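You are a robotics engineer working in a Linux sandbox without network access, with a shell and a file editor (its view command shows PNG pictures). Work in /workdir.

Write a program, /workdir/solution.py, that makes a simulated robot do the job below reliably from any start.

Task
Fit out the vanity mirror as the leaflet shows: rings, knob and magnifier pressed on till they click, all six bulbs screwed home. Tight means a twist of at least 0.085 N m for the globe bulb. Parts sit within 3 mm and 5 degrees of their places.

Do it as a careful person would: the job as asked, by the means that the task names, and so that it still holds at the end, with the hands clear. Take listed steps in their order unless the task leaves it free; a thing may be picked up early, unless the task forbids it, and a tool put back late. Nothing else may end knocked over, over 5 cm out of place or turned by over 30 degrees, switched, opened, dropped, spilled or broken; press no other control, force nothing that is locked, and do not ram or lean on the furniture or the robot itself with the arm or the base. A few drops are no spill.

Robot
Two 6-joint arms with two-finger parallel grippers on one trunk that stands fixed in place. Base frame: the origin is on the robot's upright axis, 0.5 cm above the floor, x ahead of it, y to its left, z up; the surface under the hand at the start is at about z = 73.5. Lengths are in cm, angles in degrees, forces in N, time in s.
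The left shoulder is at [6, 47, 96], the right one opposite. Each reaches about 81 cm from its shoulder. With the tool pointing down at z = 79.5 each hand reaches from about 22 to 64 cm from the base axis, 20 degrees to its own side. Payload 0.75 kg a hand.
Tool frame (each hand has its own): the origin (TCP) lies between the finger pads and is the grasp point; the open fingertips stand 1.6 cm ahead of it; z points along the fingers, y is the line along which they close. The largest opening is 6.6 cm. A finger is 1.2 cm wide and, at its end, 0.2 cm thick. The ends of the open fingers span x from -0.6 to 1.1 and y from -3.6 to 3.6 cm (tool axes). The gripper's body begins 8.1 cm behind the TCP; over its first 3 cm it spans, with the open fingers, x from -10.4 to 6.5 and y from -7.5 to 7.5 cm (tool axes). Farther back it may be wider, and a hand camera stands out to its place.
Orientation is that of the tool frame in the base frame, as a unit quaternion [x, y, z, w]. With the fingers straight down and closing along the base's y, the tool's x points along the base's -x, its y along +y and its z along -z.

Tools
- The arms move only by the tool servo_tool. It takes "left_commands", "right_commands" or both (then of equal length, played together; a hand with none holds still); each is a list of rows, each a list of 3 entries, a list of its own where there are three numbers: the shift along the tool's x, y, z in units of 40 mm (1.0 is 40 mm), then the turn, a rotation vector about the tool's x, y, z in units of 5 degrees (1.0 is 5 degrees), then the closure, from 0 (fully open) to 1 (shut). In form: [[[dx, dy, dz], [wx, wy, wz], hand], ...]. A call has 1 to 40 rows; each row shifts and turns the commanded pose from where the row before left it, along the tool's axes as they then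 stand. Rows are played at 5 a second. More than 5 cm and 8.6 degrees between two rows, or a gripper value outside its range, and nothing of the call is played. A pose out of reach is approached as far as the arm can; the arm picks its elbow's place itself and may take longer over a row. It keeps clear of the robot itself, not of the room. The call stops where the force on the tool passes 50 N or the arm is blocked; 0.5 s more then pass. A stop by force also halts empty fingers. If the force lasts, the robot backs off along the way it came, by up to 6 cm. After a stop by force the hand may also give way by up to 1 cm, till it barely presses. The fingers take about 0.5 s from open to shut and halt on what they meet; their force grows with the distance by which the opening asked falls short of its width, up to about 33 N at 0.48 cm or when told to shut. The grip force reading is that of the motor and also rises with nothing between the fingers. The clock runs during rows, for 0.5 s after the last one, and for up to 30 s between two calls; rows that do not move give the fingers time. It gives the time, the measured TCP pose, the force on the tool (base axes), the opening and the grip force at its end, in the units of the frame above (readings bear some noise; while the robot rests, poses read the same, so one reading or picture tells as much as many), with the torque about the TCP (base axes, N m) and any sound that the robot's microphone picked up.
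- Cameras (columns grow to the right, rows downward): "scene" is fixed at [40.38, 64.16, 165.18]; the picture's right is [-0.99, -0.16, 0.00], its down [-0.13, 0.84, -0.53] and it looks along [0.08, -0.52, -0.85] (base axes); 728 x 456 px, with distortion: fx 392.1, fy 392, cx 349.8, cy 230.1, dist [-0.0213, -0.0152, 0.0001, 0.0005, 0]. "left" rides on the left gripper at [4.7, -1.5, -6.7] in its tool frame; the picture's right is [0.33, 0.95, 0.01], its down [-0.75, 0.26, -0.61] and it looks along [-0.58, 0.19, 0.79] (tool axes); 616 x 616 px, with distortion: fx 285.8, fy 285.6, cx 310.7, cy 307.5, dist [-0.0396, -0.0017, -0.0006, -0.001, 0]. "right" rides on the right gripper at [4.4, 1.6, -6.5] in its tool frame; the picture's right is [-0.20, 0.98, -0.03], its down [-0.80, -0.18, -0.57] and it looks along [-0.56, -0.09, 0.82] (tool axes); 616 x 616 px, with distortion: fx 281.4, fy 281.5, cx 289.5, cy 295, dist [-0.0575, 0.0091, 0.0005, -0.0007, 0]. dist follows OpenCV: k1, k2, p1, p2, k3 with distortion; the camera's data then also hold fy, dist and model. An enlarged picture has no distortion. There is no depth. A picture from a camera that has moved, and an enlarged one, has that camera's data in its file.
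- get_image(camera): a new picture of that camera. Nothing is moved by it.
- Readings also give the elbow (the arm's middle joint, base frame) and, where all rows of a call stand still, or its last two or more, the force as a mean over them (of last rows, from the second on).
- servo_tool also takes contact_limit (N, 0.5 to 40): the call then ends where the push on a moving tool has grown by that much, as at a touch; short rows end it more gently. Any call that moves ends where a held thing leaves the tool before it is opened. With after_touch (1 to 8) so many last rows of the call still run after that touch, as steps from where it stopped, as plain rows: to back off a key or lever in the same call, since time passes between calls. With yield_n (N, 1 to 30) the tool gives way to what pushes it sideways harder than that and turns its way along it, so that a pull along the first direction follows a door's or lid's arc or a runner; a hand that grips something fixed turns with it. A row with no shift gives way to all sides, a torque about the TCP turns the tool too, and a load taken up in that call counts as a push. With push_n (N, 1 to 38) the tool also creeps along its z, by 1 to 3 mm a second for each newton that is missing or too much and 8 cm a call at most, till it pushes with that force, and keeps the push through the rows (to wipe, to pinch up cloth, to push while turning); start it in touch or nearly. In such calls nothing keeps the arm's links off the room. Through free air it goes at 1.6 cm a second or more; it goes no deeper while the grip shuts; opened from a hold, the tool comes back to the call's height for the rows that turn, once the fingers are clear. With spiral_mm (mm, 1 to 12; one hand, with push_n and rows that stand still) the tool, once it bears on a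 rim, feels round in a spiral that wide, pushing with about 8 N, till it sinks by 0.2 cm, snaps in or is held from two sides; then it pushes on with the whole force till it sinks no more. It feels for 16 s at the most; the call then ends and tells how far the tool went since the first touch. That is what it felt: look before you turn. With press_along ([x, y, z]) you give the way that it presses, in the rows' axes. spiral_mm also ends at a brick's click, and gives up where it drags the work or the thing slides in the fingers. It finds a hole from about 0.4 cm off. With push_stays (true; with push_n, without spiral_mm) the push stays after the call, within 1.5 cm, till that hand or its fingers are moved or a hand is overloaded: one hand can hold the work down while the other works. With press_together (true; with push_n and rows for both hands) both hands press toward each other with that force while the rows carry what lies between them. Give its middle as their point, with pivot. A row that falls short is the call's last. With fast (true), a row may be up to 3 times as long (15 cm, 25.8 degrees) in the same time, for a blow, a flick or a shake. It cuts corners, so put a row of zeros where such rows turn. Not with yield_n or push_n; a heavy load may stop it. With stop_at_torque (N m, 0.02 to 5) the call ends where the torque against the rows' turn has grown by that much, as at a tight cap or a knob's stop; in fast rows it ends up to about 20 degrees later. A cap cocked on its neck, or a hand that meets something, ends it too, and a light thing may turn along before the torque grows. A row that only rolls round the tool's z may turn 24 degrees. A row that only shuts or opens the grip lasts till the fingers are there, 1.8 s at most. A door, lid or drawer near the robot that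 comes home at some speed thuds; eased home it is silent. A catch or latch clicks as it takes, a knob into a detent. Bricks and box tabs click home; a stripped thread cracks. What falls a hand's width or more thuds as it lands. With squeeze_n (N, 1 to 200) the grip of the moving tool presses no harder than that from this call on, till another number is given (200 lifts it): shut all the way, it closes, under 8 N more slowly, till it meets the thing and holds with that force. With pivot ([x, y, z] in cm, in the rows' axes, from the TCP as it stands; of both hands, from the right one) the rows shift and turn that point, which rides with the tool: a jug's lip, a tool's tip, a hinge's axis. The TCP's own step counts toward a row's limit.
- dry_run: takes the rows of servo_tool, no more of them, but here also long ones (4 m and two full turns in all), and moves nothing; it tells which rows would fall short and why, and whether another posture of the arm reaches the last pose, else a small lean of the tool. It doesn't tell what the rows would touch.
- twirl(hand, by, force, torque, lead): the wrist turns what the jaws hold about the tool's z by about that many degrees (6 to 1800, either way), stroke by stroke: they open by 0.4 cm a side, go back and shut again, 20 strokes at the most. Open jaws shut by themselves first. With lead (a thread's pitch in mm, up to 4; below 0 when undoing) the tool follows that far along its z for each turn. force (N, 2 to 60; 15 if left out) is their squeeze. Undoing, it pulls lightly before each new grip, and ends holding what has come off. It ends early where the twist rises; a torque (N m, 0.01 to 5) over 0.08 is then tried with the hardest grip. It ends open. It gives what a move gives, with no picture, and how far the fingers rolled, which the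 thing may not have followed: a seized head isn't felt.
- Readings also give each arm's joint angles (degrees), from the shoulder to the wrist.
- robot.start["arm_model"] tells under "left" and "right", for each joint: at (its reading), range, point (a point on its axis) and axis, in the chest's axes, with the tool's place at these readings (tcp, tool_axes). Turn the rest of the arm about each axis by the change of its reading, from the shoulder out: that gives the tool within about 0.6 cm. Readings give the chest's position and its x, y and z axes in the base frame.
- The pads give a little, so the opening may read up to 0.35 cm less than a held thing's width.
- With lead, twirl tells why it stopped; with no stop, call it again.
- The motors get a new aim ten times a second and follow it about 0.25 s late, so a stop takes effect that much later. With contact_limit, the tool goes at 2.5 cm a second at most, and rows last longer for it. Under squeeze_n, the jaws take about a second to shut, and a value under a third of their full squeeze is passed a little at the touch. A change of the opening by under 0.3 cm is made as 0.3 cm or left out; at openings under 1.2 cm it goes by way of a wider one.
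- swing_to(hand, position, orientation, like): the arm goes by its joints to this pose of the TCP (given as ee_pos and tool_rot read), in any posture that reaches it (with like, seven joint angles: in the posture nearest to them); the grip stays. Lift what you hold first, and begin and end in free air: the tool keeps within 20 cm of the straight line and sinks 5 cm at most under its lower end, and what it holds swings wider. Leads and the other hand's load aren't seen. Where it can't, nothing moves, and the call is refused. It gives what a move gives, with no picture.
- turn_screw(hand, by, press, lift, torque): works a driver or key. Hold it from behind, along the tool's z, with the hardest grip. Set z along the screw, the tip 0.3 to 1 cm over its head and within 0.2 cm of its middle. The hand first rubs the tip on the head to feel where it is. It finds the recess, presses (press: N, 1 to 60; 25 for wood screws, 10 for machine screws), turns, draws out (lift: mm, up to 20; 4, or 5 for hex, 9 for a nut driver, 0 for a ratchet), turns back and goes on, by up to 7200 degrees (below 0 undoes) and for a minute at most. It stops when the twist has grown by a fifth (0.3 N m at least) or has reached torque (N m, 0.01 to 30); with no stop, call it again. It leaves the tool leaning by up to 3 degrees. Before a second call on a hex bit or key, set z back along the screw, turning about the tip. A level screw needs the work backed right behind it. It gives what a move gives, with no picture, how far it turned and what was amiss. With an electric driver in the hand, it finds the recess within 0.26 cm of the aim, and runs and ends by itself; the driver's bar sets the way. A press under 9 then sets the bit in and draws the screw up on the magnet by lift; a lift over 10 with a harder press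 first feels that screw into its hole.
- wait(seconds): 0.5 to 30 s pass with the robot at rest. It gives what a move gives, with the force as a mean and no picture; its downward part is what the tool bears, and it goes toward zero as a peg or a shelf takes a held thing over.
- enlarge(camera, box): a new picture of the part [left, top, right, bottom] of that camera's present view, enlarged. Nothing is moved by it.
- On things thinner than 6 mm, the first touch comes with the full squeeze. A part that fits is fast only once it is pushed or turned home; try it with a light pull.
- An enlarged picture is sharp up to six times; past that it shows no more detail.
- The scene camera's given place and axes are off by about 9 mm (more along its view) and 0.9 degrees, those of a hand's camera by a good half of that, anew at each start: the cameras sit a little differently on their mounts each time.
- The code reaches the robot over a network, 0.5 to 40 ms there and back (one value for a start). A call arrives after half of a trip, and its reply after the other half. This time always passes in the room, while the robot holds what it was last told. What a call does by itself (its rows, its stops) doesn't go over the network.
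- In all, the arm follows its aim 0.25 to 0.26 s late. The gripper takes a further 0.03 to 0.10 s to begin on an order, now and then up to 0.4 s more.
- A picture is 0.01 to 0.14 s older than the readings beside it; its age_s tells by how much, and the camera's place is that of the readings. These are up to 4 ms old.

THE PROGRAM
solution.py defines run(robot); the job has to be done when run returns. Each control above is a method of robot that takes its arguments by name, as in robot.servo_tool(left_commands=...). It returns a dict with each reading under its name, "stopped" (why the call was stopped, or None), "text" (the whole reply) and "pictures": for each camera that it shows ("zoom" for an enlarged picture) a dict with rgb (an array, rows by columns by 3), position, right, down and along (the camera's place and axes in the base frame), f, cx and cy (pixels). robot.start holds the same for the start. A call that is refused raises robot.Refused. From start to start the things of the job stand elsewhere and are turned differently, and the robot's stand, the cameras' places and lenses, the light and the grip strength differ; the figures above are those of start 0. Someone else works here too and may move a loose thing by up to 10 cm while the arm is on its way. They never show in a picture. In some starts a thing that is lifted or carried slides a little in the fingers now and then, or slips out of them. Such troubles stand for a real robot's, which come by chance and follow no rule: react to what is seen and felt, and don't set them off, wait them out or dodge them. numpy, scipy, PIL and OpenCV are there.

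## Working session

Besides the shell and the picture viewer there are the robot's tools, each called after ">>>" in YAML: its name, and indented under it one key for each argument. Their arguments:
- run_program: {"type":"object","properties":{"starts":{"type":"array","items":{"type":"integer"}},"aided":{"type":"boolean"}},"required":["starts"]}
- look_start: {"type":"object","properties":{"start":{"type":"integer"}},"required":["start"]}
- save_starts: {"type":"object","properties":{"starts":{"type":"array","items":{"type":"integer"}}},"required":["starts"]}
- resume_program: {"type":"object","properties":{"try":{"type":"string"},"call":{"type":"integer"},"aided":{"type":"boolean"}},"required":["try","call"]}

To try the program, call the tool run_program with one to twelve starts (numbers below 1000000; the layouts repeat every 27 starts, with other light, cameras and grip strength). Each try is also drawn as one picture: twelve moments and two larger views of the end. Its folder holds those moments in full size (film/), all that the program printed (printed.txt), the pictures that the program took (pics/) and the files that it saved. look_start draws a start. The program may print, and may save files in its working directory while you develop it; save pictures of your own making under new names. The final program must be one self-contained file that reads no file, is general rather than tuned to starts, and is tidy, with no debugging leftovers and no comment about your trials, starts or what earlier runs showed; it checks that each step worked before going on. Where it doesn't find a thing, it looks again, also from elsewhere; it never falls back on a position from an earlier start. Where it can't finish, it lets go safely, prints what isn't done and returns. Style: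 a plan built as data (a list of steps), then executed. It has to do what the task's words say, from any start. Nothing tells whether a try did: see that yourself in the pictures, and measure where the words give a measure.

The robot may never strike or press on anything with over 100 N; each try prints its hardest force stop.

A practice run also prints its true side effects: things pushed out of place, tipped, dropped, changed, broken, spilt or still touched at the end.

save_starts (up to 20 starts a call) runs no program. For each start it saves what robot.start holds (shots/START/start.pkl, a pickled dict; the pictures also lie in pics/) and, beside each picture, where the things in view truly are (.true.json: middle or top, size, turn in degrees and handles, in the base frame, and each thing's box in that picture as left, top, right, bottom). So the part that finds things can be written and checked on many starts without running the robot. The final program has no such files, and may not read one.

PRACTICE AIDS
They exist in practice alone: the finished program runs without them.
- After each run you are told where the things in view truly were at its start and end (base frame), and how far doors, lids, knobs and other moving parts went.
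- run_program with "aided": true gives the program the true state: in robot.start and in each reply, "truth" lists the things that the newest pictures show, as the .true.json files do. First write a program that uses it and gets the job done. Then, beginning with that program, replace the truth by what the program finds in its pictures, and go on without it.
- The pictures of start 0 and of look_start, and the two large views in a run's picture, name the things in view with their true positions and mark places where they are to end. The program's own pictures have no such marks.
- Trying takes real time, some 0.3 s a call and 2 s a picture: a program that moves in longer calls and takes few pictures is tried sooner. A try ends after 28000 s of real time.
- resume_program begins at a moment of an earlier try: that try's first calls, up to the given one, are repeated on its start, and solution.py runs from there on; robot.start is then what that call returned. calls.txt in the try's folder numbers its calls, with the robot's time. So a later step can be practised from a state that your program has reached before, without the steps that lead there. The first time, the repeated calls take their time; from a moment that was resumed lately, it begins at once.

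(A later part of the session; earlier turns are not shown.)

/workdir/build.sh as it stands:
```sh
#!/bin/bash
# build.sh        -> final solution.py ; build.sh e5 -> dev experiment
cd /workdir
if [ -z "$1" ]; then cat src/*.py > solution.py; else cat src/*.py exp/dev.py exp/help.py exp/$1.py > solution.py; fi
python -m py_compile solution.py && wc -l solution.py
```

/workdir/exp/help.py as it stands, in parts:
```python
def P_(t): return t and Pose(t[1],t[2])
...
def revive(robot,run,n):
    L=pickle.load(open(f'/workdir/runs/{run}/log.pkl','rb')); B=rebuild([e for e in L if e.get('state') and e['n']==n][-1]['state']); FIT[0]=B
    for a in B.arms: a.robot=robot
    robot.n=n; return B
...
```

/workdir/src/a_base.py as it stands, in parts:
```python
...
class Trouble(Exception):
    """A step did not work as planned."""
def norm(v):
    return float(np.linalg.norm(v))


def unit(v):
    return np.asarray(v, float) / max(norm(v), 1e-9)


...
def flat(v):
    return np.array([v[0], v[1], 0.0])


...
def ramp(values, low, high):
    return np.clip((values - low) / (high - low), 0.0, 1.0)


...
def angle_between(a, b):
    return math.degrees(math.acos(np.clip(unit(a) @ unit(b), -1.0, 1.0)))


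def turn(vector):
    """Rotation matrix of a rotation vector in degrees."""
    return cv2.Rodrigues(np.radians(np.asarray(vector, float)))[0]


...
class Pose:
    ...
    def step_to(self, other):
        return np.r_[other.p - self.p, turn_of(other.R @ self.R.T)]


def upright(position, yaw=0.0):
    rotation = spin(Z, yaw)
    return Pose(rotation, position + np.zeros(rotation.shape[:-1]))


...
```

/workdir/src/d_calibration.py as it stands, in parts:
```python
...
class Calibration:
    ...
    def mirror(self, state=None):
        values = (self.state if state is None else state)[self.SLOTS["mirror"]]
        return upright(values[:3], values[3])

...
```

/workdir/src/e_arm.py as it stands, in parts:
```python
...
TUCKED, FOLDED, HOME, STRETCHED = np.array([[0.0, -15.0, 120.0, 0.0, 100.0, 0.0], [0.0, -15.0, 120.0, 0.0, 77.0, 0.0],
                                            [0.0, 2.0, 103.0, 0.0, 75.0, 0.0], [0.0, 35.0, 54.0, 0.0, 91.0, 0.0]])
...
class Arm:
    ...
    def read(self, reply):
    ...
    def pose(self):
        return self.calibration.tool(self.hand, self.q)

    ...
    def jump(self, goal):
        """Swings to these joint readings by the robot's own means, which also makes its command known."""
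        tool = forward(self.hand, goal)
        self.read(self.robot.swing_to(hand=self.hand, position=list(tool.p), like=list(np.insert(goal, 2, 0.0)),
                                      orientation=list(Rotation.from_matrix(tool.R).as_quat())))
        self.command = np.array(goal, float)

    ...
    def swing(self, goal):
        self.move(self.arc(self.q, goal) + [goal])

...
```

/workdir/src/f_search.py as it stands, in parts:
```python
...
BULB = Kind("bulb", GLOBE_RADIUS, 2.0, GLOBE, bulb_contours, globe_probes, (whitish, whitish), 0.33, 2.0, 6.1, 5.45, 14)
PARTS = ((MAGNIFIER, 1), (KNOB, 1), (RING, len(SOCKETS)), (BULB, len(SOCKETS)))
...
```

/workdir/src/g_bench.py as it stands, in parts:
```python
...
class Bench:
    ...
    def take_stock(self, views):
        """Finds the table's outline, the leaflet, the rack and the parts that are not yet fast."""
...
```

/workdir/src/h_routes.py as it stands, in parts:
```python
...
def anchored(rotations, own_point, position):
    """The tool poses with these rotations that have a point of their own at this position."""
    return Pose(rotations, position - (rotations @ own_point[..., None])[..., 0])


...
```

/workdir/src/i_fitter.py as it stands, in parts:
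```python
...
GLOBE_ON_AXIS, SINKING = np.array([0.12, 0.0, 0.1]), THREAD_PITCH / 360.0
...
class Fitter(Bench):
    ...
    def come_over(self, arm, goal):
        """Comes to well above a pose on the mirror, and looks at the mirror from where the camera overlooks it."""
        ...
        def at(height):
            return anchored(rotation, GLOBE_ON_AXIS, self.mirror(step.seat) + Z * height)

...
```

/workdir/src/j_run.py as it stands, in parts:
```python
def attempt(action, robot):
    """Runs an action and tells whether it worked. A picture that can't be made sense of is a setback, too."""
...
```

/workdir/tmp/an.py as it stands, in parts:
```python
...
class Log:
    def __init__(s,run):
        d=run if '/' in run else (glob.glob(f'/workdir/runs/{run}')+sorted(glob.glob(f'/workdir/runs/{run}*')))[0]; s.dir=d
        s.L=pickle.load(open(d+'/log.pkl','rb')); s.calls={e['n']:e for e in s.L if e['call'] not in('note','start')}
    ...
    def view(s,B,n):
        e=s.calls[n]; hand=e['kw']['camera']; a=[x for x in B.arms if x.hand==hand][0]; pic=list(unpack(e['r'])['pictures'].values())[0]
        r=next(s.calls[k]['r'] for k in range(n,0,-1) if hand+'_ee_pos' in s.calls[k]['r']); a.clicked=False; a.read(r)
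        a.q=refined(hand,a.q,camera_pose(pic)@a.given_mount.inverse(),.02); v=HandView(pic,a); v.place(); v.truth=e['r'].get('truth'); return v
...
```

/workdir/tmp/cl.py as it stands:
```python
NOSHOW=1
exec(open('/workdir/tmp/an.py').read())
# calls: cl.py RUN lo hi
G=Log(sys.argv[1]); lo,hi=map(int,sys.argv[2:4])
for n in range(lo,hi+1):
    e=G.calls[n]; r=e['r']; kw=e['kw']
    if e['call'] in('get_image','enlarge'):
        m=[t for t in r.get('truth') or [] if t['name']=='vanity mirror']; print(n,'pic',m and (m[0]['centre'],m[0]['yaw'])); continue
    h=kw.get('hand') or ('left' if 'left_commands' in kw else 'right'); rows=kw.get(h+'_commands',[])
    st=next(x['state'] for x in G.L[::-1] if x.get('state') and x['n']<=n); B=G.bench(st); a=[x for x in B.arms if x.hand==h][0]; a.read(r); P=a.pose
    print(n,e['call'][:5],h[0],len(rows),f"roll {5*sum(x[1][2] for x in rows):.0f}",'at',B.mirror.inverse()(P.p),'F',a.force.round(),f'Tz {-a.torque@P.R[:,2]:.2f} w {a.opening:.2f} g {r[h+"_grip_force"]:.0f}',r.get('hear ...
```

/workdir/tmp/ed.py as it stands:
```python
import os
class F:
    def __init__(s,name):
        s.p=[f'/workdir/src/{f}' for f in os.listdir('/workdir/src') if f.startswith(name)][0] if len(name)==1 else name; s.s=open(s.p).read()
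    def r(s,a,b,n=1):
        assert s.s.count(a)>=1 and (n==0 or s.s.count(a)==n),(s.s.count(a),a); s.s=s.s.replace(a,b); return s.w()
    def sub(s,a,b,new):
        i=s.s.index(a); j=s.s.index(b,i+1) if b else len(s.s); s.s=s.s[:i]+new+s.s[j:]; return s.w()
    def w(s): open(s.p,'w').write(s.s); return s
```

```bash
cd /workdir && cat > tmp/mm.py <<'EOF'
# mm.py RUNPREFIX..: misses of accepted mirror fits
NOSHOW=1
exec(open('/workdir/tmp/an.py').read())
import gc
OUT=[]; FIRST=[]
for d in sorted(sum((glob.glob(f'/workdir/runs/{r}*') for r in sys.argv[1:]),[])):
    if not os.path.exists(d+'/log.pkl'): continue
    G=Log(d); fits=None; first=True; name=d.split('/')[-1]; pre=[]
    for e in G.L:
        t=e.get('tag')
        if t=='<take_stock': first=False
        if t=='>follow_mirror': fits=[]; m=e['state']['cal'][44:]
        elif t=='<fit_pose' and fits is not None: fits.append(e['result'])
        elif t=='<fit_pose' and first and not any(o[0]==name for o in OUT[-1:]): pre.append(e['result'])
        elif t=='<follow_mirror':
            if e['result']:
                f=fits[0] if len(fits)==1 else max(fits,key=lambda o:o[2]*(o[3]>80)+0.1*(o is fits[0])) if len(fits)==4 else max(fits[4:],key=lambda o:o[3]*o[2])
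                OUT.append((name,e['n'],first,len(fits),f[2],f[3],upright(m[:3],m[3]).step_to(P_(f[1]))))
            else: OUT.append((name,e['n'],first,-len(fits),fits[0][2],fits[0][3],np.zeros(6)))
            fits=None
    FIRST.append((name,pre[2:],m)); del G; gc.collect()
pickle.dump((OUT,FIRST),open('/workdir/tmp/mm.pkl','wb'))
EOF
python tmp/mm.py 035 037 038 046 047 048 057 058 063 070
cat > tmp/mm2.py <<'EOF'
import pickle,numpy as np,collections
np.set_printoptions(precision=2,suppress=True,linewidth=200)
O,F=pickle.load(open('/workdir/tmp/mm.pkl','rb')); O=[o for o in O if o[0]!='070_start626']
print(len(F),collections.Counter((o[2],o[3]) for o in O))
for first in(True,False):
    for k in (1,4,8):
        A=np.abs([o[6] for o in O if o[2]==first and o[3]==k])
        if len(A): print(first,k,len(A),'p99',np.percentile(A,99,axis=0),'max',A.max(0))
for o in O:
    if o[3]>4 or not o[2] and (abs(o[6][2])>0.45 or np.abs(o[6][3:5]).max()>1.5 or np.abs(o[6][:2]).max()>2): print(o[:4],round(o[4],2),o[5],o[6])
print('first searches that are off')
for name,pre,m in F:
    for f in pre:
        if f[2]>0.58 and f[3]>150 and np.linalg.norm(f[1][2][:2]-m[:2])>10: print(name,round(f[2],2),f[3],f[1][2],'tilt',np.degrees(np.arccos(f[1][1][2,2])).round())
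EOF
python tmp/mm2.py
```

```text
119 Counter({(False, 1): 12295, (True, 1): 1656, (False, 4): 179, (True, 4): 25, (True, 8): 10, (False, -8): 7, (True, -8): 2, (True, -1): 1})
True 1 1656 p99 [1.65 1.77 1.35 3.01 3.03 3.1 ] max [3.59 3.13 1.81 3.83 4.97 5.55]
True 4 25 p99 [3.81 3.23 2.94 3.75 4.95 6.91] max [4.17 3.41 2.97 3.84 4.98 7.01]
True 8 10 p99 [2.92 4.   2.47 1.97 3.39 6.9 ] max [2.93 4.01 2.48 1.98 3.45 6.95]
False 1 12295 p99 [0.2  0.23 0.07 0.17 0.18 0.88] max [1.13 0.95 0.44 1.01 0.44 3.55]
False 4 179 p99 [0.74 0.56 0.12 0.21 0.29 2.49] max [1.03 0.68 0.19 0.86 0.46 3.12]
('035_start270', 44, True, 8) 1.0 442 [-0.45 -3.8  -1.2  -0.67  2.4  -6.38]
('038_start304', 44, True, 8) 1.0 429 [ 2.93  3.54  0.55  0.94 -1.25  5.99]
('046_start351', 44, True, 8) 0.95 446 [-0.57 -4.01 -1.24 -0.22  2.44 -6.95]
('046_start353', 44, True, 8) 0.93 502 [ 1.68 -1.74 -2.37 -1.98  2.16  1.4 ]
('046_start358', 44, True, 8) 0.97 445 [ 2.84  3.29  0.53  0.6  -1.62  5.77]
('048_start378', 44, True, 8) 0.94 447 [-0.48 -3.57 -1.74 -0.65  3.45 -5.98]
('057_start405', 44, True, 8) 1.0 466 [-0.42 -3.72 -1.23 -0.49  2.73 -6.49]
('057_start407', 44, True, 8) 0.89 476 [ 0.41 -2.5  -2.48 -1.94  2.26 -1.27]
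('058_start412', 44, True, 8) 1.0 459 [ 2.83  3.09  0.54  0.33 -1.44  5.57]
('070_start628', 44, True, 8) 1.0 446 [ 2.8   3.11  0.6   0.61 -1.76  5.26]
first searches that are off
037_start306 0.64 184 [ 88.72 -13.73  77.92] tilt 22.0
037_start308 0.58 329 [ 51.73 -15.5   75.12] tilt 4.0
037_start316 0.61 166 [75.88 78.46 80.54] tilt 30.0
046_start360 0.6 295 [ 79.4  -59.5   78.05] tilt 86.0
046_start362 0.6 342 [ 51.52 -15.14  74.97] tilt 4.0
048_start384 0.6 320 [ 79.81 -53.65  78.67] tilt 86.0
048_start384 0.71 362 [ 82.68 -54.53  82.58] tilt 86.0
058_start411 0.69 328 [ 96.6  -55.93  80.48] tilt 87.0
058_start424 0.58 330 [51.83 -6.82 74.79] tilt 1.0
063_start463 0.71 263 [53.85 63.87 76.67] tilt 64.0
063_start470 0.61 353 [ 51.67 -15.52  75.14] tilt 4.0
070_start626 0.75 402 [ 59.61 -65.27  86.58] tilt 31.0
```

```bash
cd /workdir && python - <<'EOF'
exec(open('/workdir/tmp/ed.py').read())
F('f').r('''    """The best fit of the mirror anywhere in the view."""''','''    """The best fit of the mirror anywhere in the view; one that is not level at about this height counts for nothing."""''')
F('f').r('''    """The best fit of the mirror anywhere in the view; one that is not level at about this height counts for nothing."""''','''    """The best fit of the mirror anywhere in the view. Only a level one at about this height counts."""''')
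F('f').r('''for start in starts]
    return max(fits, key=lambda fit: fit.support)


# ---------------------------------------------------------------- kinds''','''for start in starts]
    for fit in fits:
        fit.support *= angle_between(fit.pose.R[:, 2], Z) < 12.0 and abs(fit.pose.p[2] - height) < 6.0
    return max(fits, key=lambda fit: fit.support)


# ---------------------------------------------------------------- kinds''')
g=F('g')
g.r('''        if fit.support < 0.6 or fit.matches < 25:
            return False
        miss = expected.step_to(fit.pose)
''','''        miss = expected.step_to(fit.pose)
        if fit.support < 0.6 or fit.matches < 25 or np.any(np.abs(miss) > MIRROR_STRAY + 4.0 * np.sqrt(np.diag(doubt))):
            return False
''')
g.r('''OTHER_VIEWPOINTS = np''','''# How far the mirror can believably have got between two looks: its shift and its turn.
MIRROR_STRAY = np.array([12.0, 12.0, 1.0, 2.0, 2.0, 40.0])
OTHER_VIEWPOINTS = np''')
g.r('''# How far the mirror can believably have got between two looks: its shift and its turn.
MIRROR_STRAY = np.array([12.0, 12.0, 1.0, 2.0, 2.0, 40.0])
OTHER_VIEWPOINTS = np.array([[0, 0, 0, 0, 0, 0], [7, -6, 8, 0, 0, 25], [-8, 4, -6, 0, -6, -25]])
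''','''OTHER_VIEWPOINTS = np.array([[0, 0, 0, 0, 0, 0], [7, -6, 8, 0, 0, 25], [-8, 4, -6, 0, -6, -25]])
# How far the mirror can believably have shifted and turned between two looks.
MIRROR_STRAY = np.array([12.0, 12.0, 1.0, 2.0, 2.0, 40.0])
''')
g.r('''        views = []
        for arm in self.arms:
            arm.jump(HOME)''','''        self.calibration.forget()
        self.setbacks += 1
        self.loose, views = [], []
        for arm in self.arms:
            arm.jump(HOME)''')
g.r('''            arm.swing(HOME)
        self.take_stock(views)
''','''            arm.swing(HOME)
        self.take_stock(views)
        if 2 * len(self.loose) < sum(count for _, count in PARTS):
            raise Trouble("most of the parts are nowhere to be seen")
''')
F('d').r('''    def __init__(self):
        self.state = np.zeros(48)
''','''    def __init__(self):
        self.forget()

    def forget(self):
        self.state = np.zeros(48)
''')
F('j').r("attempt(fitter.get_to_know, robot) for _ in range(2)","attempt(fitter.get_to_know, robot) for _ in range(3)")
EOF
awk 'length>120' src/*.py; ./build.sh empty; python tmp/an.py 070_start628 0 700 | grep -v "mirror True" | cut -c1-170 | awk '/!/{f=1} {a[NR]=$0} END{for(i=1;i<=NR;i++) print a[i]}' | tail -90
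```

```text
2313 solution.py
105  load 0.86 78 [ 0.    0.   -0.01  0.02  0.16  0.02] w5.28
108  load 0.85 78 [-0.    0.   -0.   -0.03 -0.08  0.04] w5.28
110   press
      118 None snap
120 == ring [11.6  9. ] t 192
120 move 1.0 right [ 53.   -32.    74.77] lean 10  
125  locate 0.94 [0.33 0.32 0.02 0.   0.   0.  ]
130  load 0.98 138 [-0.05  0.   -0.03  0.12 -0.22 -0.07] w3.61
130   put_on
134  load 0.98 137 [-0.01 -0.    0.    0.   -0.17 -0.07] w3.61
136  load 0.95 134 [ 0.    0.    0.   -0.    0.09  0.  ] w3.61
139  load 0.86 122 [ 0.   -0.    0.   -0.07  0.05 -0.03] w3.61
141   press
      152 None snap
154 == ring [11.6  0.5] t 240
154 move 0.7 right [ 35.5  -29.    74.77] lean 0  
159  locate 1.00 [0.47 0.36 0.06 0.   0.   0.  ]
164  load 0.94 132 [ 0.06 -0.01  0.01  0.13 -0.04  0.03] w3.69
164   put_on
168  load 0.96 135 [-0.    0.    0.01 -0.19  0.08 -0.01] w3.69
170  load 0.96 136 [ 0.01  0.   -0.01 -0.04  0.11 -0.01] w3.69
173  load 0.84 121 [ 0.   -0.    0.04 -0.07  0.48 -0.01] w3.69
175   press
      187 None snap
189 == ring [11.6 -8. ] t 294
189 move 0.9 right [ 35.   -39.5   74.77] lean 10  
194  locate 0.98 [ 0.1  -0.24  0.04  0.    0.    0.  ]
199  load 0.99 142 [-0.04 -0.    0.    0.23 -0.19 -0.01] w3.69
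199   put_on
203  load 0.99 142 [-0.01  0.    0.01 -0.09 -0.12  0.06] w3.69
205  load 0.96 139 [ 0.01  0.   -0.01 -0.04  0.14  0.03] w3.69
208  load 0.87 127 [ 0.01  0.   -0.01 -0.03  0.26  0.03] w3.69
210   press
      222 None snap
224 == ring [-11.6   9. ] t 346
224 move 8.9 right [ 34.5  -49.    74.77] lean 15 relay [49.77 -1.99 77.4 ]
229  locate 0.98 [0.01 0.12 0.06 0.   0.   0.  ]
234  load 0.99 130 [-0.03 -0.   -0.01  0.25 -0.13  0.07] w3.67
234   lay_down
238  load 0.92 122 [ 0.01  0.01 -0.02 -0.06  0.28  0.03] w3.67
241 move 2.5 left [49.82 -2.06 77.4 ] lean 30  
249  locate 0.94 [-0.05 -0.    0.01  0.    0.   90.  ]
254  load 0.97 108 [ 0.08 -0.01  0.02 -0.05 -0.25 -0.05] w3.54
254   put_on
258  load 1.00 113 [-0.   -0.    0.01  0.13  0.11  0.07] w3.54
261  load 1.00 113 [-0.    0.    0.   -0.04 -0.07 -0.03] w3.54
264  load 0.99 112 [-0.05 -0.   -0.05  0.13 -3.83  0.11] w3.54
268  load 0.98 111 [-0.   -0.01 -0.01  0.12 -0.62  0.12] w3.54
271  load 1.00 113 [-0.    0.    0.   -0.08 -0.   -0.02] w3.54
274  load 0.91 104 [-0.   -0.    0.    0.03  0.08  0.03] w3.54
276   press
      290 None snap
292 == ring [-11.6   0.5] t 455
292 move 4.5 right [ 68.5  -33.5   74.77] lean 38  
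301  locate 0.98 [ 0.09 -0.17  0.05  0.    0.    0.  ]
306  load 0.99 140 [-0.05  0.01  0.01 -0.08  0.21  0.05] w3.64
306   put_on
311  load 0.99 140 [ 0.   -0.   -0.   -0.02  0.05  0.02] w3.64
314  load 0.98 139 [-0.    0.    0.   -0.02 -0.11  0.03] w3.64
317  load 0.83 118 [-0.    0.01 -0.01 -0.12 -1.23  0.04] w3.64
319   press
      336 None snap
338 == ring [-11.6  -8. ] t 525
338 move 2.5 right [ 70.5  -27.    74.77] lean 30  
346 !locate the ring is no longer where it was
346   recover
396 == ring [-11.6  -8. ] t 598
401  locate 0.94 [ 0.77 -0.19  0.02  0.    0.    0.  ]
407  locate 0.95 [-0.03 -0.02  0.01  0.    0.    0.  ]
411 !draw_near the fingers missed the ring
411   recover
461 == ring [-11.6  -8. ] t 689
466  locate 0.38 [-0.82  0.09 -0.07  0.    0.    0.  ]
472  locate 0.95 [ 2.13 -0.23  0.04  0.    0.    0.  ]
473 !line the right arm cannot reach that far
473 !draw_near the right arm cannot reach that far
473   recover
523 == ring [-11.6  -8. ] t 776
523 !draw_near no ring lies where it can be taken
523   recover
569 == ring [-11.6  -8. ] t 836
569 move 8.7 left [58.    5.   77.44] lean 30  
574 !locate the ring is no longer where it was
574   recover
623 == ring [-11.6  -8. ] t 909
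623 !draw_near no ring lies where it can be taken
623   recover
669 == ring [-11.6  -8. ] t 973
669 !draw_near no ring lies where it can be taken
669   recover
```

```bash
cd /workdir && cat tmp/tt.py; python tmp/tt.py 070_start628 ring 76 -27 12 330 540 | head -40; cat src/h_routes.py; python tmp/cl.py 070_start628 396 416 | cut -c1-220
```

```text
NOSHOW=1
exec(open('/workdir/tmp/an.py').read())
# tt.py RUN name x y r lo hi : truth of things near a place
G=Log(sys.argv[1]); name=sys.argv[2]; x,y,r=map(float,sys.argv[3:6]); lo,hi=map(int,sys.argv[6:8]); last=None
for n in range(lo,hi+1):
    T=[{k:v for k,v in t.items() if k not in('name','box','boxes')} for t in G.calls[n]['r'].get('truth') or [] if name in t['name'] and math.hypot(t['centre'][0]-x,t['centre'][1]-y)<r]
    if T and str(T)!=last: print(n,T); last=str(T)
485 [{'centre': [80.5, -27.7, 75.6], 'size': [3.8, 3.6, 1.3], 'yaw': -148.0, 'tilt': 0, 'foot_top_z': [74.9, 76.2]}]


# ---------------------------------------------------------------- choosing holds and routes

LEANS, LONG_LEANS, YAWS = (0, 10, 20, 30, 38, 45, 52), (0, 12, *range(24, 61, 4)), np.arange(0.0, 360.0, 15.0)
TIP_CORNERS = np.array([[-0.095, 0.0, TIP_AHEAD], [0.945, 0.0, TIP_AHEAD]])
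ON_THE_GLASS = np.transpose(combinations((-3.5, 0.0, 3.5), (-1.5, 3.0, 7.5), (0.0,)))
RELAY_PRICE, DETOUR_PRICE = 6.0, 40.0
EASY_REACH, FARTHEST_REACH, DRAG = 70.0, 76.0, 4.0
# How much nearer to the fingertips a part is taken, how much room is kept over other things, and the price.
BOLDNESS = [(0.0, 0.2, 0.0), (0.5, 0.2, 2.5), (0.9, 0.2, 4.5), (1.4, 0.2, 7.0), (1.9, 0.2, 9.5),
            (1.9, -0.1, 13.0), (1.9, -0.4, 15.0)]


@dataclass
class Move:
    """An arm takes a part by `hold`, its tool pose in the part's frame, to a seat or to the pose `relay`."""
    cost: float
    arm: Arm
    part: Part
    hold: Pose
    relay: Pose = None


def cheapest(moves, limit=np.inf):
    return min((move for move in moves if move.cost < limit), key=lambda move: move.cost, default=None)


def anchored(rotations, own_point, position):
    """The tool poses with these rotations that have a point of their own at this position."""
    return Pose(rotations, position - (rotations @ own_point[..., None])[..., 0])


def hovering(tools):
    return tools.shifted(1.5 * Z - 3.5 * tools.R[..., 2])


def lean_of(tools):
    return np.degrees(np.arccos(np.clip(-tools.R[..., 2, 2], -1.0, 1.0)))


def clear_of_base(holds, margin):
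    """Whether the pads' edges keep so far from a bulb's neck and thread when they shut on its globe by each hold."""
    points = np.r_[NECK[::4], THREAD[::4], circle(1.0, -2.1, 12), circle(0.67, -3.3, 12)]
    x, y, z = np.moveaxis((points - holds.p[:, None]) @ holds.R, -1, 0)
    back = TIP_AHEAD - z
    beside = np.max([-back, -0.1 - 0.34 * back - x, x - 0.95 - 0.19 * back], axis=0)
    return np.all((np.abs(y) < 2.1 - 0.5 * margin) | (beside > margin), axis=1)


def holds_on(kind, pose, towards=YAWS, stretch=0.0, room=0.0):
    """The tool poses that grip a part which lies like this, in the part's frame. With `stretch` they take it
    that much nearer to the fingertips and lean more; with more `room` they keep farther from a bulb's base."""
    leans = LONG_LEANS if stretch else LEANS
    if kind is BULB:
        rotations = leaning(pose.p, *combinations(towards, leans, range(0, 360, 10 if stretch else 20))).R
        holds = pose.inverse() @ anchored(rotations, np.array([0.35, 0.0, 0.3 + stretch]), pose.p)
        return holds[clear_of_base(holds, 0.1 + stretch * max(0.12 + 0.3 * room, 0.0))]
    towards, leans = combinations(towards, (-30, -15) + leans)
    holds = anchored(leaning(pose.p, towards, leans).R, [0.42, 0.0, 1.2] + 0.004 * leans[:, None] * X, np.zeros(3))
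    return holds.shifted(Z * (min(0.2 + 0.3 * stretch, 0.5) * kind.height - holds(TIP_CORNERS)[..., 2:].min(1)))


def efforts(arm, tools, opening, terrain):
    """How awkward it is to come down to each of these tool poses; infinite where it can't be done."""
    leans = lean_of(tools)
    costs = np.where(leans < 66.0, arm.strain(tools) + (leans / 35.0) ** 2 + 6.0 * ramp(leans, 45.0, 66.0) ** 2, np.inf)
    for more in (lambda poses: 0.3 * arm.strain(poses.shifted(6.0 * Z)), lambda poses: terrain.cramp(poses, opening),
                 lambda poses: 0.5 * terrain.cramp(hovering(poses), FULL_OPENING),
                 lambda poses: 0.05 * arm.strain(hovering(poses))):
        usable = np.isfinite(costs)
        costs[usable] += more(tools[usable])
    return costs


def some_usable(holds, costs, count):
    """The cheapest of the holds, and others spread evenly over all that are usable."""
    order = np.argsort(costs)[:np.isfinite(costs).sum()]
    chosen = order[np.unique((np.linspace(0.0, 0.999, count) ** 2 * len(order)).astype(int))] if len(order) else order
    return holds[chosen], costs[chosen]


class Router:
    """Finds the easiest way to bring a part to a step's seat: straight, or by laying it down once between."""

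    def __init__(self, bench, step):
        self.bench, self.kind, self.terrain = bench, step.kind, bench.terrain()
        self.seats = upright(bench.mirror(step.seat) + Z * step.kind.resting, YAWS)

    def seating(self, arm, holds, slack=0.0):
        """The effort of seating the part by each hold, for each yaw. A bulb has to lie well between the pads with
        its base facing the camera, and there should be room to turn it on."""
        base, deep = -holds.R[:, 2], np.linalg.norm(holds.p, axis=1) < 1.4 + 4.0 * slack
        fitting = deep & (base[:, 0] > 0.55 - slack) & (np.abs(base[:, 1]) < 0.35 + slack) | (self.kind is not BULB)
        costs, tools = np.full((len(base), len(YAWS)), np.inf), self.seats @ holds[fitting][:, None]
        blindness = self.bench.blindness(arm, tools.shifted(3.0 * Z))
        costs[fitting] = efforts(arm, tools, self.kind.opening, self.terrain) + blindness
        return np.clip(np.roll(costs, 1, axis=1) - 1.5, costs, costs + 2.5) if self.kind is BULB else costs

    def seating_rotation(self, arm):
        """The tool's rotation in which the arm seats most easily what it carries."""
        hold = arm.load.pose.inverse()
        costs = self.seating(arm, hold[None], slack=0.15)[0]
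        if not np.isfinite(costs).any():
            raise Trouble(f"the {self.kind.name} sits badly in the fingers")
        return (self.seats[costs.argmin()] @ hold).R

    def lying_at(self, place):
        position, yaws = place + Z * self.kind.lying, YAWS[::2]
        return bulb_at(position, yaws, LYING_TILT) if self.kind is BULB else upright(position, yaws)

    def free_places(self):
        bench = self.bench
        bare = (self.terrain.layers[::2, ::2, 0] < bench.table + 0.1) & (bench.on_table > 0)
        free = cv2.erode(np.uint8(bare), disc(6.5 / CELL))[::6, ::6] > 0
        places = [place for place in chart_points(bench.table)[::6, ::6][free]
                  if 25.0 < min(radius(hand, place) for hand in SIDE) < 58.0]
        return places[::len(places) // 24 + 1] + [place for place in bench.mirror(ON_THE_GLASS)
                                                  if all(norm(flat(part.pose.p - place)) > 9.0 for part in bench.loose)]

    def picks_of(self, part, plan=None):
        """For each arm that can take the part, usable holds and their efforts. Where there are few, bolder
        ones are added."""
        picks = []
        for arm in self.bench.arms:
            outwards = outward(arm.hand, part.pose.p) + np.arange(-60.0, 61.0, 4.0)
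            for stretch, headroom, price in BOLDNESS * (radius(arm.hand, part.pose.p) < FARTHEST_REACH):
                holds = holds_on(self.kind, part.pose, outwards if stretch else YAWS, stretch, headroom)
                terrain = self.bench.terrain(part, plan, headroom)
                costs = price + efforts(arm, part.pose @ holds, self.kind.opening, terrain)
                usable = np.isfinite(costs)
                picks += [(arm, part, holds[usable], costs[usable])] * bool(usable.any())
                if usable.sum() > (20 if self.kind is BULB else 0):
                    break
        return picks

    def final_effort(self, part):
        """How awkward it would be to take the part from beside the finished mirror."""
        finished = [replace(step, placed=True, done=True) for step in self.bench.plan]
        return min((costs.min() for *_, costs in self.picks_of(part, finished)), default=np.inf)

    def best_move(self):
        """Parts that lie at the seat, or that the finished mirror would wall in, are taken first. None if no
        part can be gripped."""
        parts = [part for part in self.bench.loose if part.kind is self.kind]
        walled_in = [part for part in parts if self.final_effort(part) > 9.0]
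        at_seat = [part for part in parts if norm(flat(part.pose.p - self.seats.p[0])) < 2.0 * self.kind.radius + 1.0]
        return (cheapest(self.moves(at_seat), DETOUR_PRICE + RELAY_PRICE)
                or cheapest(self.moves(walled_in), DETOUR_PRICE + RELAY_PRICE) or cheapest(self.moves(parts)))

    def way_out(self):
        """A move to the open table for a part that could hardly be taken later, if there is one."""
        parts = [part for part in self.bench.loose if part.kind is self.kind and self.final_effort(part) > 20.0]
        return cheapest(move for move in self.moves(parts) if move.relay and move.relay.p[2] < self.bench.mirror.p[2])

    def best_nip(self):
        """How an arm can best nip the near side of a flat part on the table, to drag it nearer; None if it can't."""
        bench, kind, moves = self.bench, self.kind, []
        parts = [part for part in bench.loose if part.kind is kind and part.pose.p[2] < bench.table + 1.0]
        shorts, turns, leans = combinations(np.arange(-0.3, 0.7 * kind.radius, 0.05), range(-15, 16, 3), range(40, 59))
        nips = anchored(leaning(Z, turns, leans).R, TIP_CORNERS[0], (kind.height - 0.2) * Z - shorts[:, None] * X)
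        for arm, part in itertools.product(bench.arms, parts):
            facing, terrain = upright(part.pose.p, outward(arm.hand, part.pose.p)), bench.terrain(without=part)
            costs = 30.0 * shorts + sum(arm.strain(tools) + terrain.cramp(tools, kind.opening)
                                        for tools in (facing @ nips, facing @ nips.shifted(-DRAG * X)))
            moves.append(Move(costs.min(), arm, part, part.pose.inverse() @ facing @ nips[costs.argmin()]))
        return cheapest(moves)

    def moves(self, parts):
        picks, moves = [pick for part in parts for pick in self.picks_of(part)], []
        for arm, part, holds, costs in picks:
            costs = costs + self.seating(arm, holds).min(1)
            moves.append(Move(costs.min(), arm, part, holds[costs.argmin()]))
        if picks and min(move.cost for move in moves) > RELAY_PRICE + 3.0:
            onward = self.onward()
            for arm, part, holds, costs in sorted(picks, key=lambda pick: pick[3].min())[:4]:
                moves += self.relays(arm, part, *some_usable(holds, costs, 100), onward)
        return moves

    def onward(self):
        """For each free place, the ways in which the part can lie there and the effort from there to its seat."""
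        holds, onward = holds_on(self.kind, self.lying_at(np.zeros(3))[0]), []
        usable = [(arm, *some_usable(holds, self.seating(arm, holds).min(1), 120)) for arm in self.bench.arms]
        if not any(len(seating) for _, _, seating in usable):
            raise Trouble(f"the {self.kind.name}'s place is out of reach")
        for place in self.free_places():
            poses = self.lying_at(place)
            costs = np.full(len(poses.p), DETOUR_PRICE + 0.3 * norm(place - self.seats.p[0]))
            for arm, own, seating in usable:
                picking = efforts(arm, poses[:, None] @ own, self.kind.opening, self.terrain)
                costs = np.minimum(costs, np.min(picking + seating, axis=1, initial=np.inf))
            onward.append((poses, costs))
        return onward

    def relays(self, arm, part, holds, picking, onward):
        moves = []
        for poses, rest in onward:
            costs = picking + efforts(arm, poses[:, None] @ holds, self.kind.opening, self.terrain) + rest[:, None]
            lie, hold = np.unravel_index(costs.argmin(), costs.shape)
            moves.append(Move(costs.min() + RELAY_PRICE, arm, part, holds[hold], poses[lie]))
        return moves

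    def resting_place(self, arm):
        """The pose in which the arm can lay down most easily what it carries; where that has slid far in the
        fingers, a little higher or tilted."""
        hold, spins = arm.load.pose.inverse(), upright(np.zeros(3), YAWS[::2])
        lies = [self.lying_at(place)[:, None] @ spins for place in self.free_places()]
        for lift, tilt in ((0.0, 0.0), (0.5, 0.0), (0.5, 20.0), (0.5, -20.0), (1.2, 0.0), (1.2, 40.0), (1.2, -40.0)):
            poses = [lie.shifted(Z * lift) @ Pose(turn(hold.R[:, 1] * tilt), np.zeros(3)) for lie in lies]
            costs = np.array([efforts(arm, pose @ hold, self.kind.opening, self.terrain) for pose in poses])
            if np.isfinite(costs).any():
                place, *lie = np.unravel_index(costs.argmin(), costs.shape)
                return poses[place][tuple(lie)]
        raise Trouble(f"there is no room to lay the {self.kind.name} down")
396 servo r 10 roll 0 at [42.35 -7.96 20.74] F [6. 1. 0.] Tz -0.02 w 6.60 g 0  
397 servo r 3 roll 0 at [42.35 -7.97 20.74] F [6. 0. 1.] Tz 0.01 w 6.60 g 0  
398 servo r 14 roll -31 at [24.4  24.56  4.83] F [-6. -1.  3.] Tz 0.01 w 6.60 g 0  
399 swing r 0 roll 0 at [24.39 24.56  4.84] F [-4. -1.  2.] Tz 0.05 w 6.60 g 0  
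400 servo r 4 roll -0 at [24.47 24.49  2.33] F [-5. -2.  3.] Tz 0.05 w 6.60 g 0  
401 pic []
402 servo r 3 roll 0 at [24.47 24.49  2.33] F [-6. -1.  4.] Tz 0.08 w 6.60 g 0  
403 servo r 5 roll -0 at [24.46 24.24  4.47] F [ 7.  0. -5.] Tz -0.01 w 6.60 g 0  
404 servo r 2 roll 0 at [24.7  24.7   5.07] F [-1. -0. -2.] Tz 0.03 w 6.60 g 0  
405 swing r 0 roll 0 at [24.7  24.7   5.08] F [-1.  0. -1.] Tz 0.01 w 6.60 g 0  
406 servo r 5 roll 0 at [24.76 24.63  2.54] F [-5.  1.  4.] Tz 0.04 w 6.60 g 0  
407 pic []
408 servo r 3 roll 0 at [24.8  24.7   2.57] F [-6.  0.  4.] Tz 0.01 w 4.99 g 0  
409 servo r 8 roll -0 at [23.44 27.15 -0.84] F [-8.  1.  4.] Tz 0.04 w 4.99 g 0  
410 servo r 6 roll 0 at [23.39 27.18 -0.82] F [-2. -0.  2.] Tz 0.03 w 0.00 g 0  
411 servo r 3 roll 0 at [23.34 27.23 -0.74] F [-1. -0.  2.] Tz 0.05 w 4.99 g 0  
412 servo r 3 roll 0 at [23.42 27.18 -0.85] F [-4. -0.  3.] Tz 0.02 w 6.60 g 0  
413 servo r 6 roll -0 at [23.52 26.97  4.32] F [ 9.  2. -5.] Tz -0.02 w 6.60 g 0  
414 servo r 15 roll 29 at [42.33 -7.47 20.92] F [6. 0. 1.] Tz 0.00 w 6.60 g 0  
415 swing r 0 roll 0 at [42.33 -7.8  21.  ] F [6. 0. 0.] Tz 0.00 w 6.60 g 0  
416 servo r 4 roll -0 at [42.25 -7.81 20.74] F [-0. -1.  3.] Tz 0.02 w 6.60 g 0  
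```

```bash
cd /workdir; cat > tmp/dr.py <<'EOF'
import pickle,sys,numpy as np,collections
np.set_printoptions(precision=2,suppress=True,linewidth=200)
O=pickle.load(open('/workdir/tmp/tv.pkl','rb'))
for r,rows in O.items():
    if not any(r.startswith(a) for a in sys.argv[1:]): continue
    print(r); last=None
    for c in rows:
        R=c['rounds']
        if not R: continue
        print('  ',c['n'],c['hand'],c['lean'],[int(x) for x in c['span']],'before',None if last is None else (R[0]['mirror']-last)[:2],'total',(R[-1]['mirror']-R[0]['mirror'])[:2],' '.join('%.2f(%d%s sq%.0f)'%(np.linalg.norm((b['mirror']-a['mirror'])[:2]),sum(s['roll']>5 for s in b['S']),'T'*sum(s['roll']<5 for s in b['S']),b['S'][0]['sq']) for a,b in zip(R,R[1:]) if b['S'])); last=R[-1]['mirror']
EOF
python tmp/dr.py 070_start669 070_start636 070_start624 070_start615 070_start642; python - <<'EOF'
import pickle,numpy as np
O=pickle.load(open('/workdir/tmp/tv.pkl','rb'))
d=sorted((round(float(np.linalg.norm([c for c in rows if c['rounds']][-1]['rounds'][-1]['mirror']-[c for c in rows if c['rounds']][0]['rounds'][0]['mirror'])),1),r) for r,rows in O.items() if any(c['rounds'] for c in rows))
print(len(d),d[len(d)//2],d[-12:])
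EOF
```

```text
070_start615
   516 right 40 [-24, 24] before None total [-0.08 -0.54] 0.37(17 sq4) 0.08(9 sq4) 0.18(11T sq4)
   699 left 40 [-24, 24] before [-0.06  0.05] total [-0.45  0.61] 0.50(18 sq4) 0.02(2 sq4) 0.06(8 sq7) 0.18(12TTTTT sq7)
   927 right 20 [-48, 48] before [-0.04 -0.06] total [-0.04 -0.1 ] 0.01(2 sq4) 0.02(2 sq4) 0.03(2 sq4) 0.01(2 sq4) 0.02(5 sq4) 0.06(2 sq4) 0.01(1 sq4) 0.01(2TTTT sq4)
   1090 left 15 [-168, 168] before [0.03 0.  ] total [-0.15  0.22] 0.03(3 sq4) 0.06(2 sq4) 0.35(4TTTT sq4)
   1200 left 0 [-168, 168] before [-0.03 -0.02] total [-0.08  0.15] 0.12(2 sq4) 0.04(2 sq4) 0.02(2 sq4) 0.01(2T sq4)
   1312 left 0 [-168, 168] before [-0.02 -0.02] total [-0.08  0.07] 0.03(2 sq4) 0.08(2 sq4) 0.03(3T sq4)
070_start624
   493 right 0 [-162, 168] before None total [-0.34 -0.32] 0.21(2 sq4) 0.04(2 sq4) 0.24(5T sq4)
   603 right 0 [-162, 168] before [0.   0.11] total [-0.18 -0.17] 0.18(2 sq4) 0.02(2 sq4) 0.06(5T sq4)
   691 right 0 [-162, 168] before [-0.03 -0.  ] total [-0.48 -0.4 ] 0.35(2 sq4) 0.23(2 sq4) 0.05(5T sq4)
   783 left 30 [-30, 30] before [0.04 0.04] total [-0.46  0.6 ] 0.35(13 sq4) 0.24(6 sq4) 0.07(3 sq4) 0.01(1 sq4) 0.00(1 sq4) 0.13(5T sq4)
   993 left 8 [-168, 168] before [0.02 0.01] total [-0.15  0.14] 0.12(2 sq4) 0.04(2 sq4) 0.05(5T sq4)
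   1101 left 0 [-168, 168] before [-0.03  0.04] total [-0.6  -0.06] 0.53(2 sq4) 0.09(2 sq4) 0.01(3T sq4)
070_start636
   454 left 35 [-24, 24] before None total [-0.98  0.12] 0.57(17 sq4) 0.50(10 sq4) 0.31(6 sq4) 0.08(4T sq4)
   666 right 15 [-150, 54] before [-0.06  0.03] total [-0.43 -0.24] 0.09(4 sq4) 0.08(2 sq4) 0.34(5T sq4)
   782 right 15 [-168, 162] before [-0.05  0.01] total [-0.16 -0.46] 0.23(3 sq4) 0.12(2 sq4) 0.15(5TTTTTT sq4)
   880 right 0 [-168, 162] before [0.   0.06] total [-0.21 -0.06] 0.15(2 sq4) 0.06(1 sq4) 0.05(4 sq4) 0.06(1T sq4)
   974 left 8 [-168, 168] before [-0.03  0.01] total [-0.27  0.34] 0.08(2 sq4) 0.22(2 sq4) 0.04(2 sq4) 0.04(1 sq4) 0.07(1T sq4)
   1093 left 0 [-168, 168] before [-0.06  0.04] total [-0.24  0.05] 0.06(2 sq4) 0.14(2 sq4) 0.10(4T sq4)
070_start642
   414 right 40 [-24, 24] before None total [ 0.37 -0.86] 0.38(18 sq4) 0.44(10 sq4) 0.12(10T sq4)
   594 left 40 [-24, 24] before [0.01 0.08] total [-0.27  0.56] 0.27(10 sq4) 0.26(18 sq4) 0.10(12T sq4)
   803 right 20 [-48, 48] before [-0.   -0.05] total [ 0.14 -0.13] 0.01(1 sq4) 0.10(8 sq4) 0.01(1 sq4) 0.05(4 sq4) 0.01(1 sq4) 0.15(4T sq4)
   953 left 15 [-168, 168] before [ 0.02 -0.01] total [-0.25  0.2 ] 0.12(3 sq4) 0.14(2 sq4) 0.06(6T sq4)
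   1072 left 0 [-168, 168] before [-0.   -0.01] total [-0.08  0.08] 0.07(2 sq4) 0.03(2 sq4) 0.01(2 sq4) 0.01(2T sq4)
   1181 left 0 [-168, 168] before [-0.05  0.04] total [-0.06  0.04] 0.05(2 sq4) 0.01(2 sq4) 0.03(4T sq4)
070_start669
   473 right 40 [-24, 24] before None total [-0.94 -0.87] 0.70(18 sq4) 0.32(9 sq4) 0.44(10T sq4)
   647 left 40 [-24, 24] before [-0.03  0.01] total [-0.88 -0.14] 0.55(18 sq4) 0.25(7 sq4) 0.17(3 sq4) 0.31(11TTTTT sq4)
   861 right 15 [-168, 168] before [-0.03 -0.09] total [-0.09 -0.32] 0.11(3 sq4) 0.06(2 sq4) 0.16(5T sq4)
   969 left 15 [-168, 168] before [0.01 0.07] total [-0.24  0.04] 0.06(3 sq4) 0.08(2 sq4) 0.08(2 sq4) 0.12(3TTTT sq4)
   1088 right 0 [-168, 168] before [-0.06  0.01] total [-0.52 -0.27] 0.13(2 sq4) 0.16(1 sq4) 0.07(3TTTTTT sq4) 0.26(3T sq7)
   1209 left 0 [-168, 168] before [-0.02 -0.06] total [-0.3   0.05] 0.15(2 sq4) 0.11(2 sq4) 0.06(2 sq4) 0.07(2T sq4)
81 (0.7, '048_start386') [(1.2, '063_start490'), (1.3, '048_start379'), (1.4, '063_start462'), (1.5, '057_start400'), (1.5, '070_start570'), (1.7, '046_start352'), (1.7, '048_start384'), (1.8, '058_start426'), (2.0, '046_start359'), (2.2, '070_start624'), (2.5, '070_start636'), (3.5, '070_start669')]
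```

```bash
cd /workdir && python - <<'EOF'
exec(open('/workdir/tmp/ed.py').read())
g=F('g')
g.r("self.rack = self.leaflet = self.on_table = None","self.rack = self.leaflet = self.on_table = self.mirror_at_first = None")
g.r('''        self.take_stock(views)
        if 2 * len''','''        self.mirror_at_first = self.mirror
        self.take_stock(views)
        if 2 * len''')
f=F('i')
f.r('''            return anchored(rotation, GLOBE_ON_AXIS, self.mirror(step.seat) + Z * height)

        self.come_over(arm, at(BULB''','''            return anchored(rotation, GLOBE_ON_AXIS, self.turning_centre(step) + Z * height)

        self.come_over(arm, at(BULB''')
f.r('''    def bulb_height(self, arm, step, expected):''','''    def turning_centre(self, step):
        """The light mirror creeps with each stroke, so the hand keeps a little toward where the socket first stood."""
        socket = self.mirror(step.seat)
        way_back = flat(self.mirror_at_first(step.seat) - socket)
        return socket + 0.3 * ramp(norm(way_back), 0.5, 2.5) * unit(way_back)

    def bulb_height(self, arm, step, expected):''')
h=F('/workdir/exp/help.py'); h.r("    return B\ndef revive(robot","    B.mirror_at_first=B.mirror\n    return B\ndef revive(robot")
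EOF
awk 'length>120' src/*.py; ./build.sh empty; grep -n "def mirror" -A3 src/d_calibration.py; python tmp/an.py 070_start669 0 1300 | grep -B8 -A3 "cannot reach" | grep -v "mirror True" | cut -c1-150 | head -30;  python tmp/an.py 070_start624 0 1300 | grep -B8 -A3 "cannot reach" | grep -v "mirror True" | cut -c1-150 | head -30
```

```text
2321 solution.py
47:    def mirror(self, state=None):
48-        values = (self.state if state is None else state)[self.SLOTS["mirror"]]
49-        return upright(values[:3], values[3])
50-
345 move 8.7 left [33.24 21.01 75.72] lean 30  
353  locate 0.90 [  0.02  -0.18  -0.01 -12.2   48.14 -20.75]
353 move 9.9 left [33.27 20.83 75.71] lean 30  
359  locate 0.97 [ 0.05  0.09  0.04  0.62  0.25 -0.11]
364  load 0.91 81 [ 0.02 -0.03  0.01  0.15  0.32 -0.47] w3.70
364   put_on
368  load 0.76 53 [-0.03  0.06 -0.15  8.87 23.85  0.24] w3.62
369 !line the left arm cannot reach that far
369   recover
369   lay_down
373  load 0.89 79 [  0.04  -0.03  -0.06  -6.8  -21.33  -3.2 ] w3.62
      369 None snap
371 == bulb [11.6  9. ] t 562
371 move 26.9 left [68.66 10.97 75.7 ] lean 40 relay [46.91 -4.41 78.48]
379  locate 0.98 [-0.02  0.05  0.04 -1.33  0.3  -0.07]
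384  load 0.73 37 [ -0.4    0.02   0.1   -2.09  -6.75 -15.63] w3.71
384   lay_down
389  load 0.77 41 [-0.01  0.    0.01  2.71 -2.21  2.94] w3.71
389 !line the left arm cannot reach that far
389 !lay_down the left arm cannot reach that far
389   recover
389   lay_down
394  load 0.73 37 [ 0.02 -0.02 -0.04  0.46  0.42  0.98] w3.71
```

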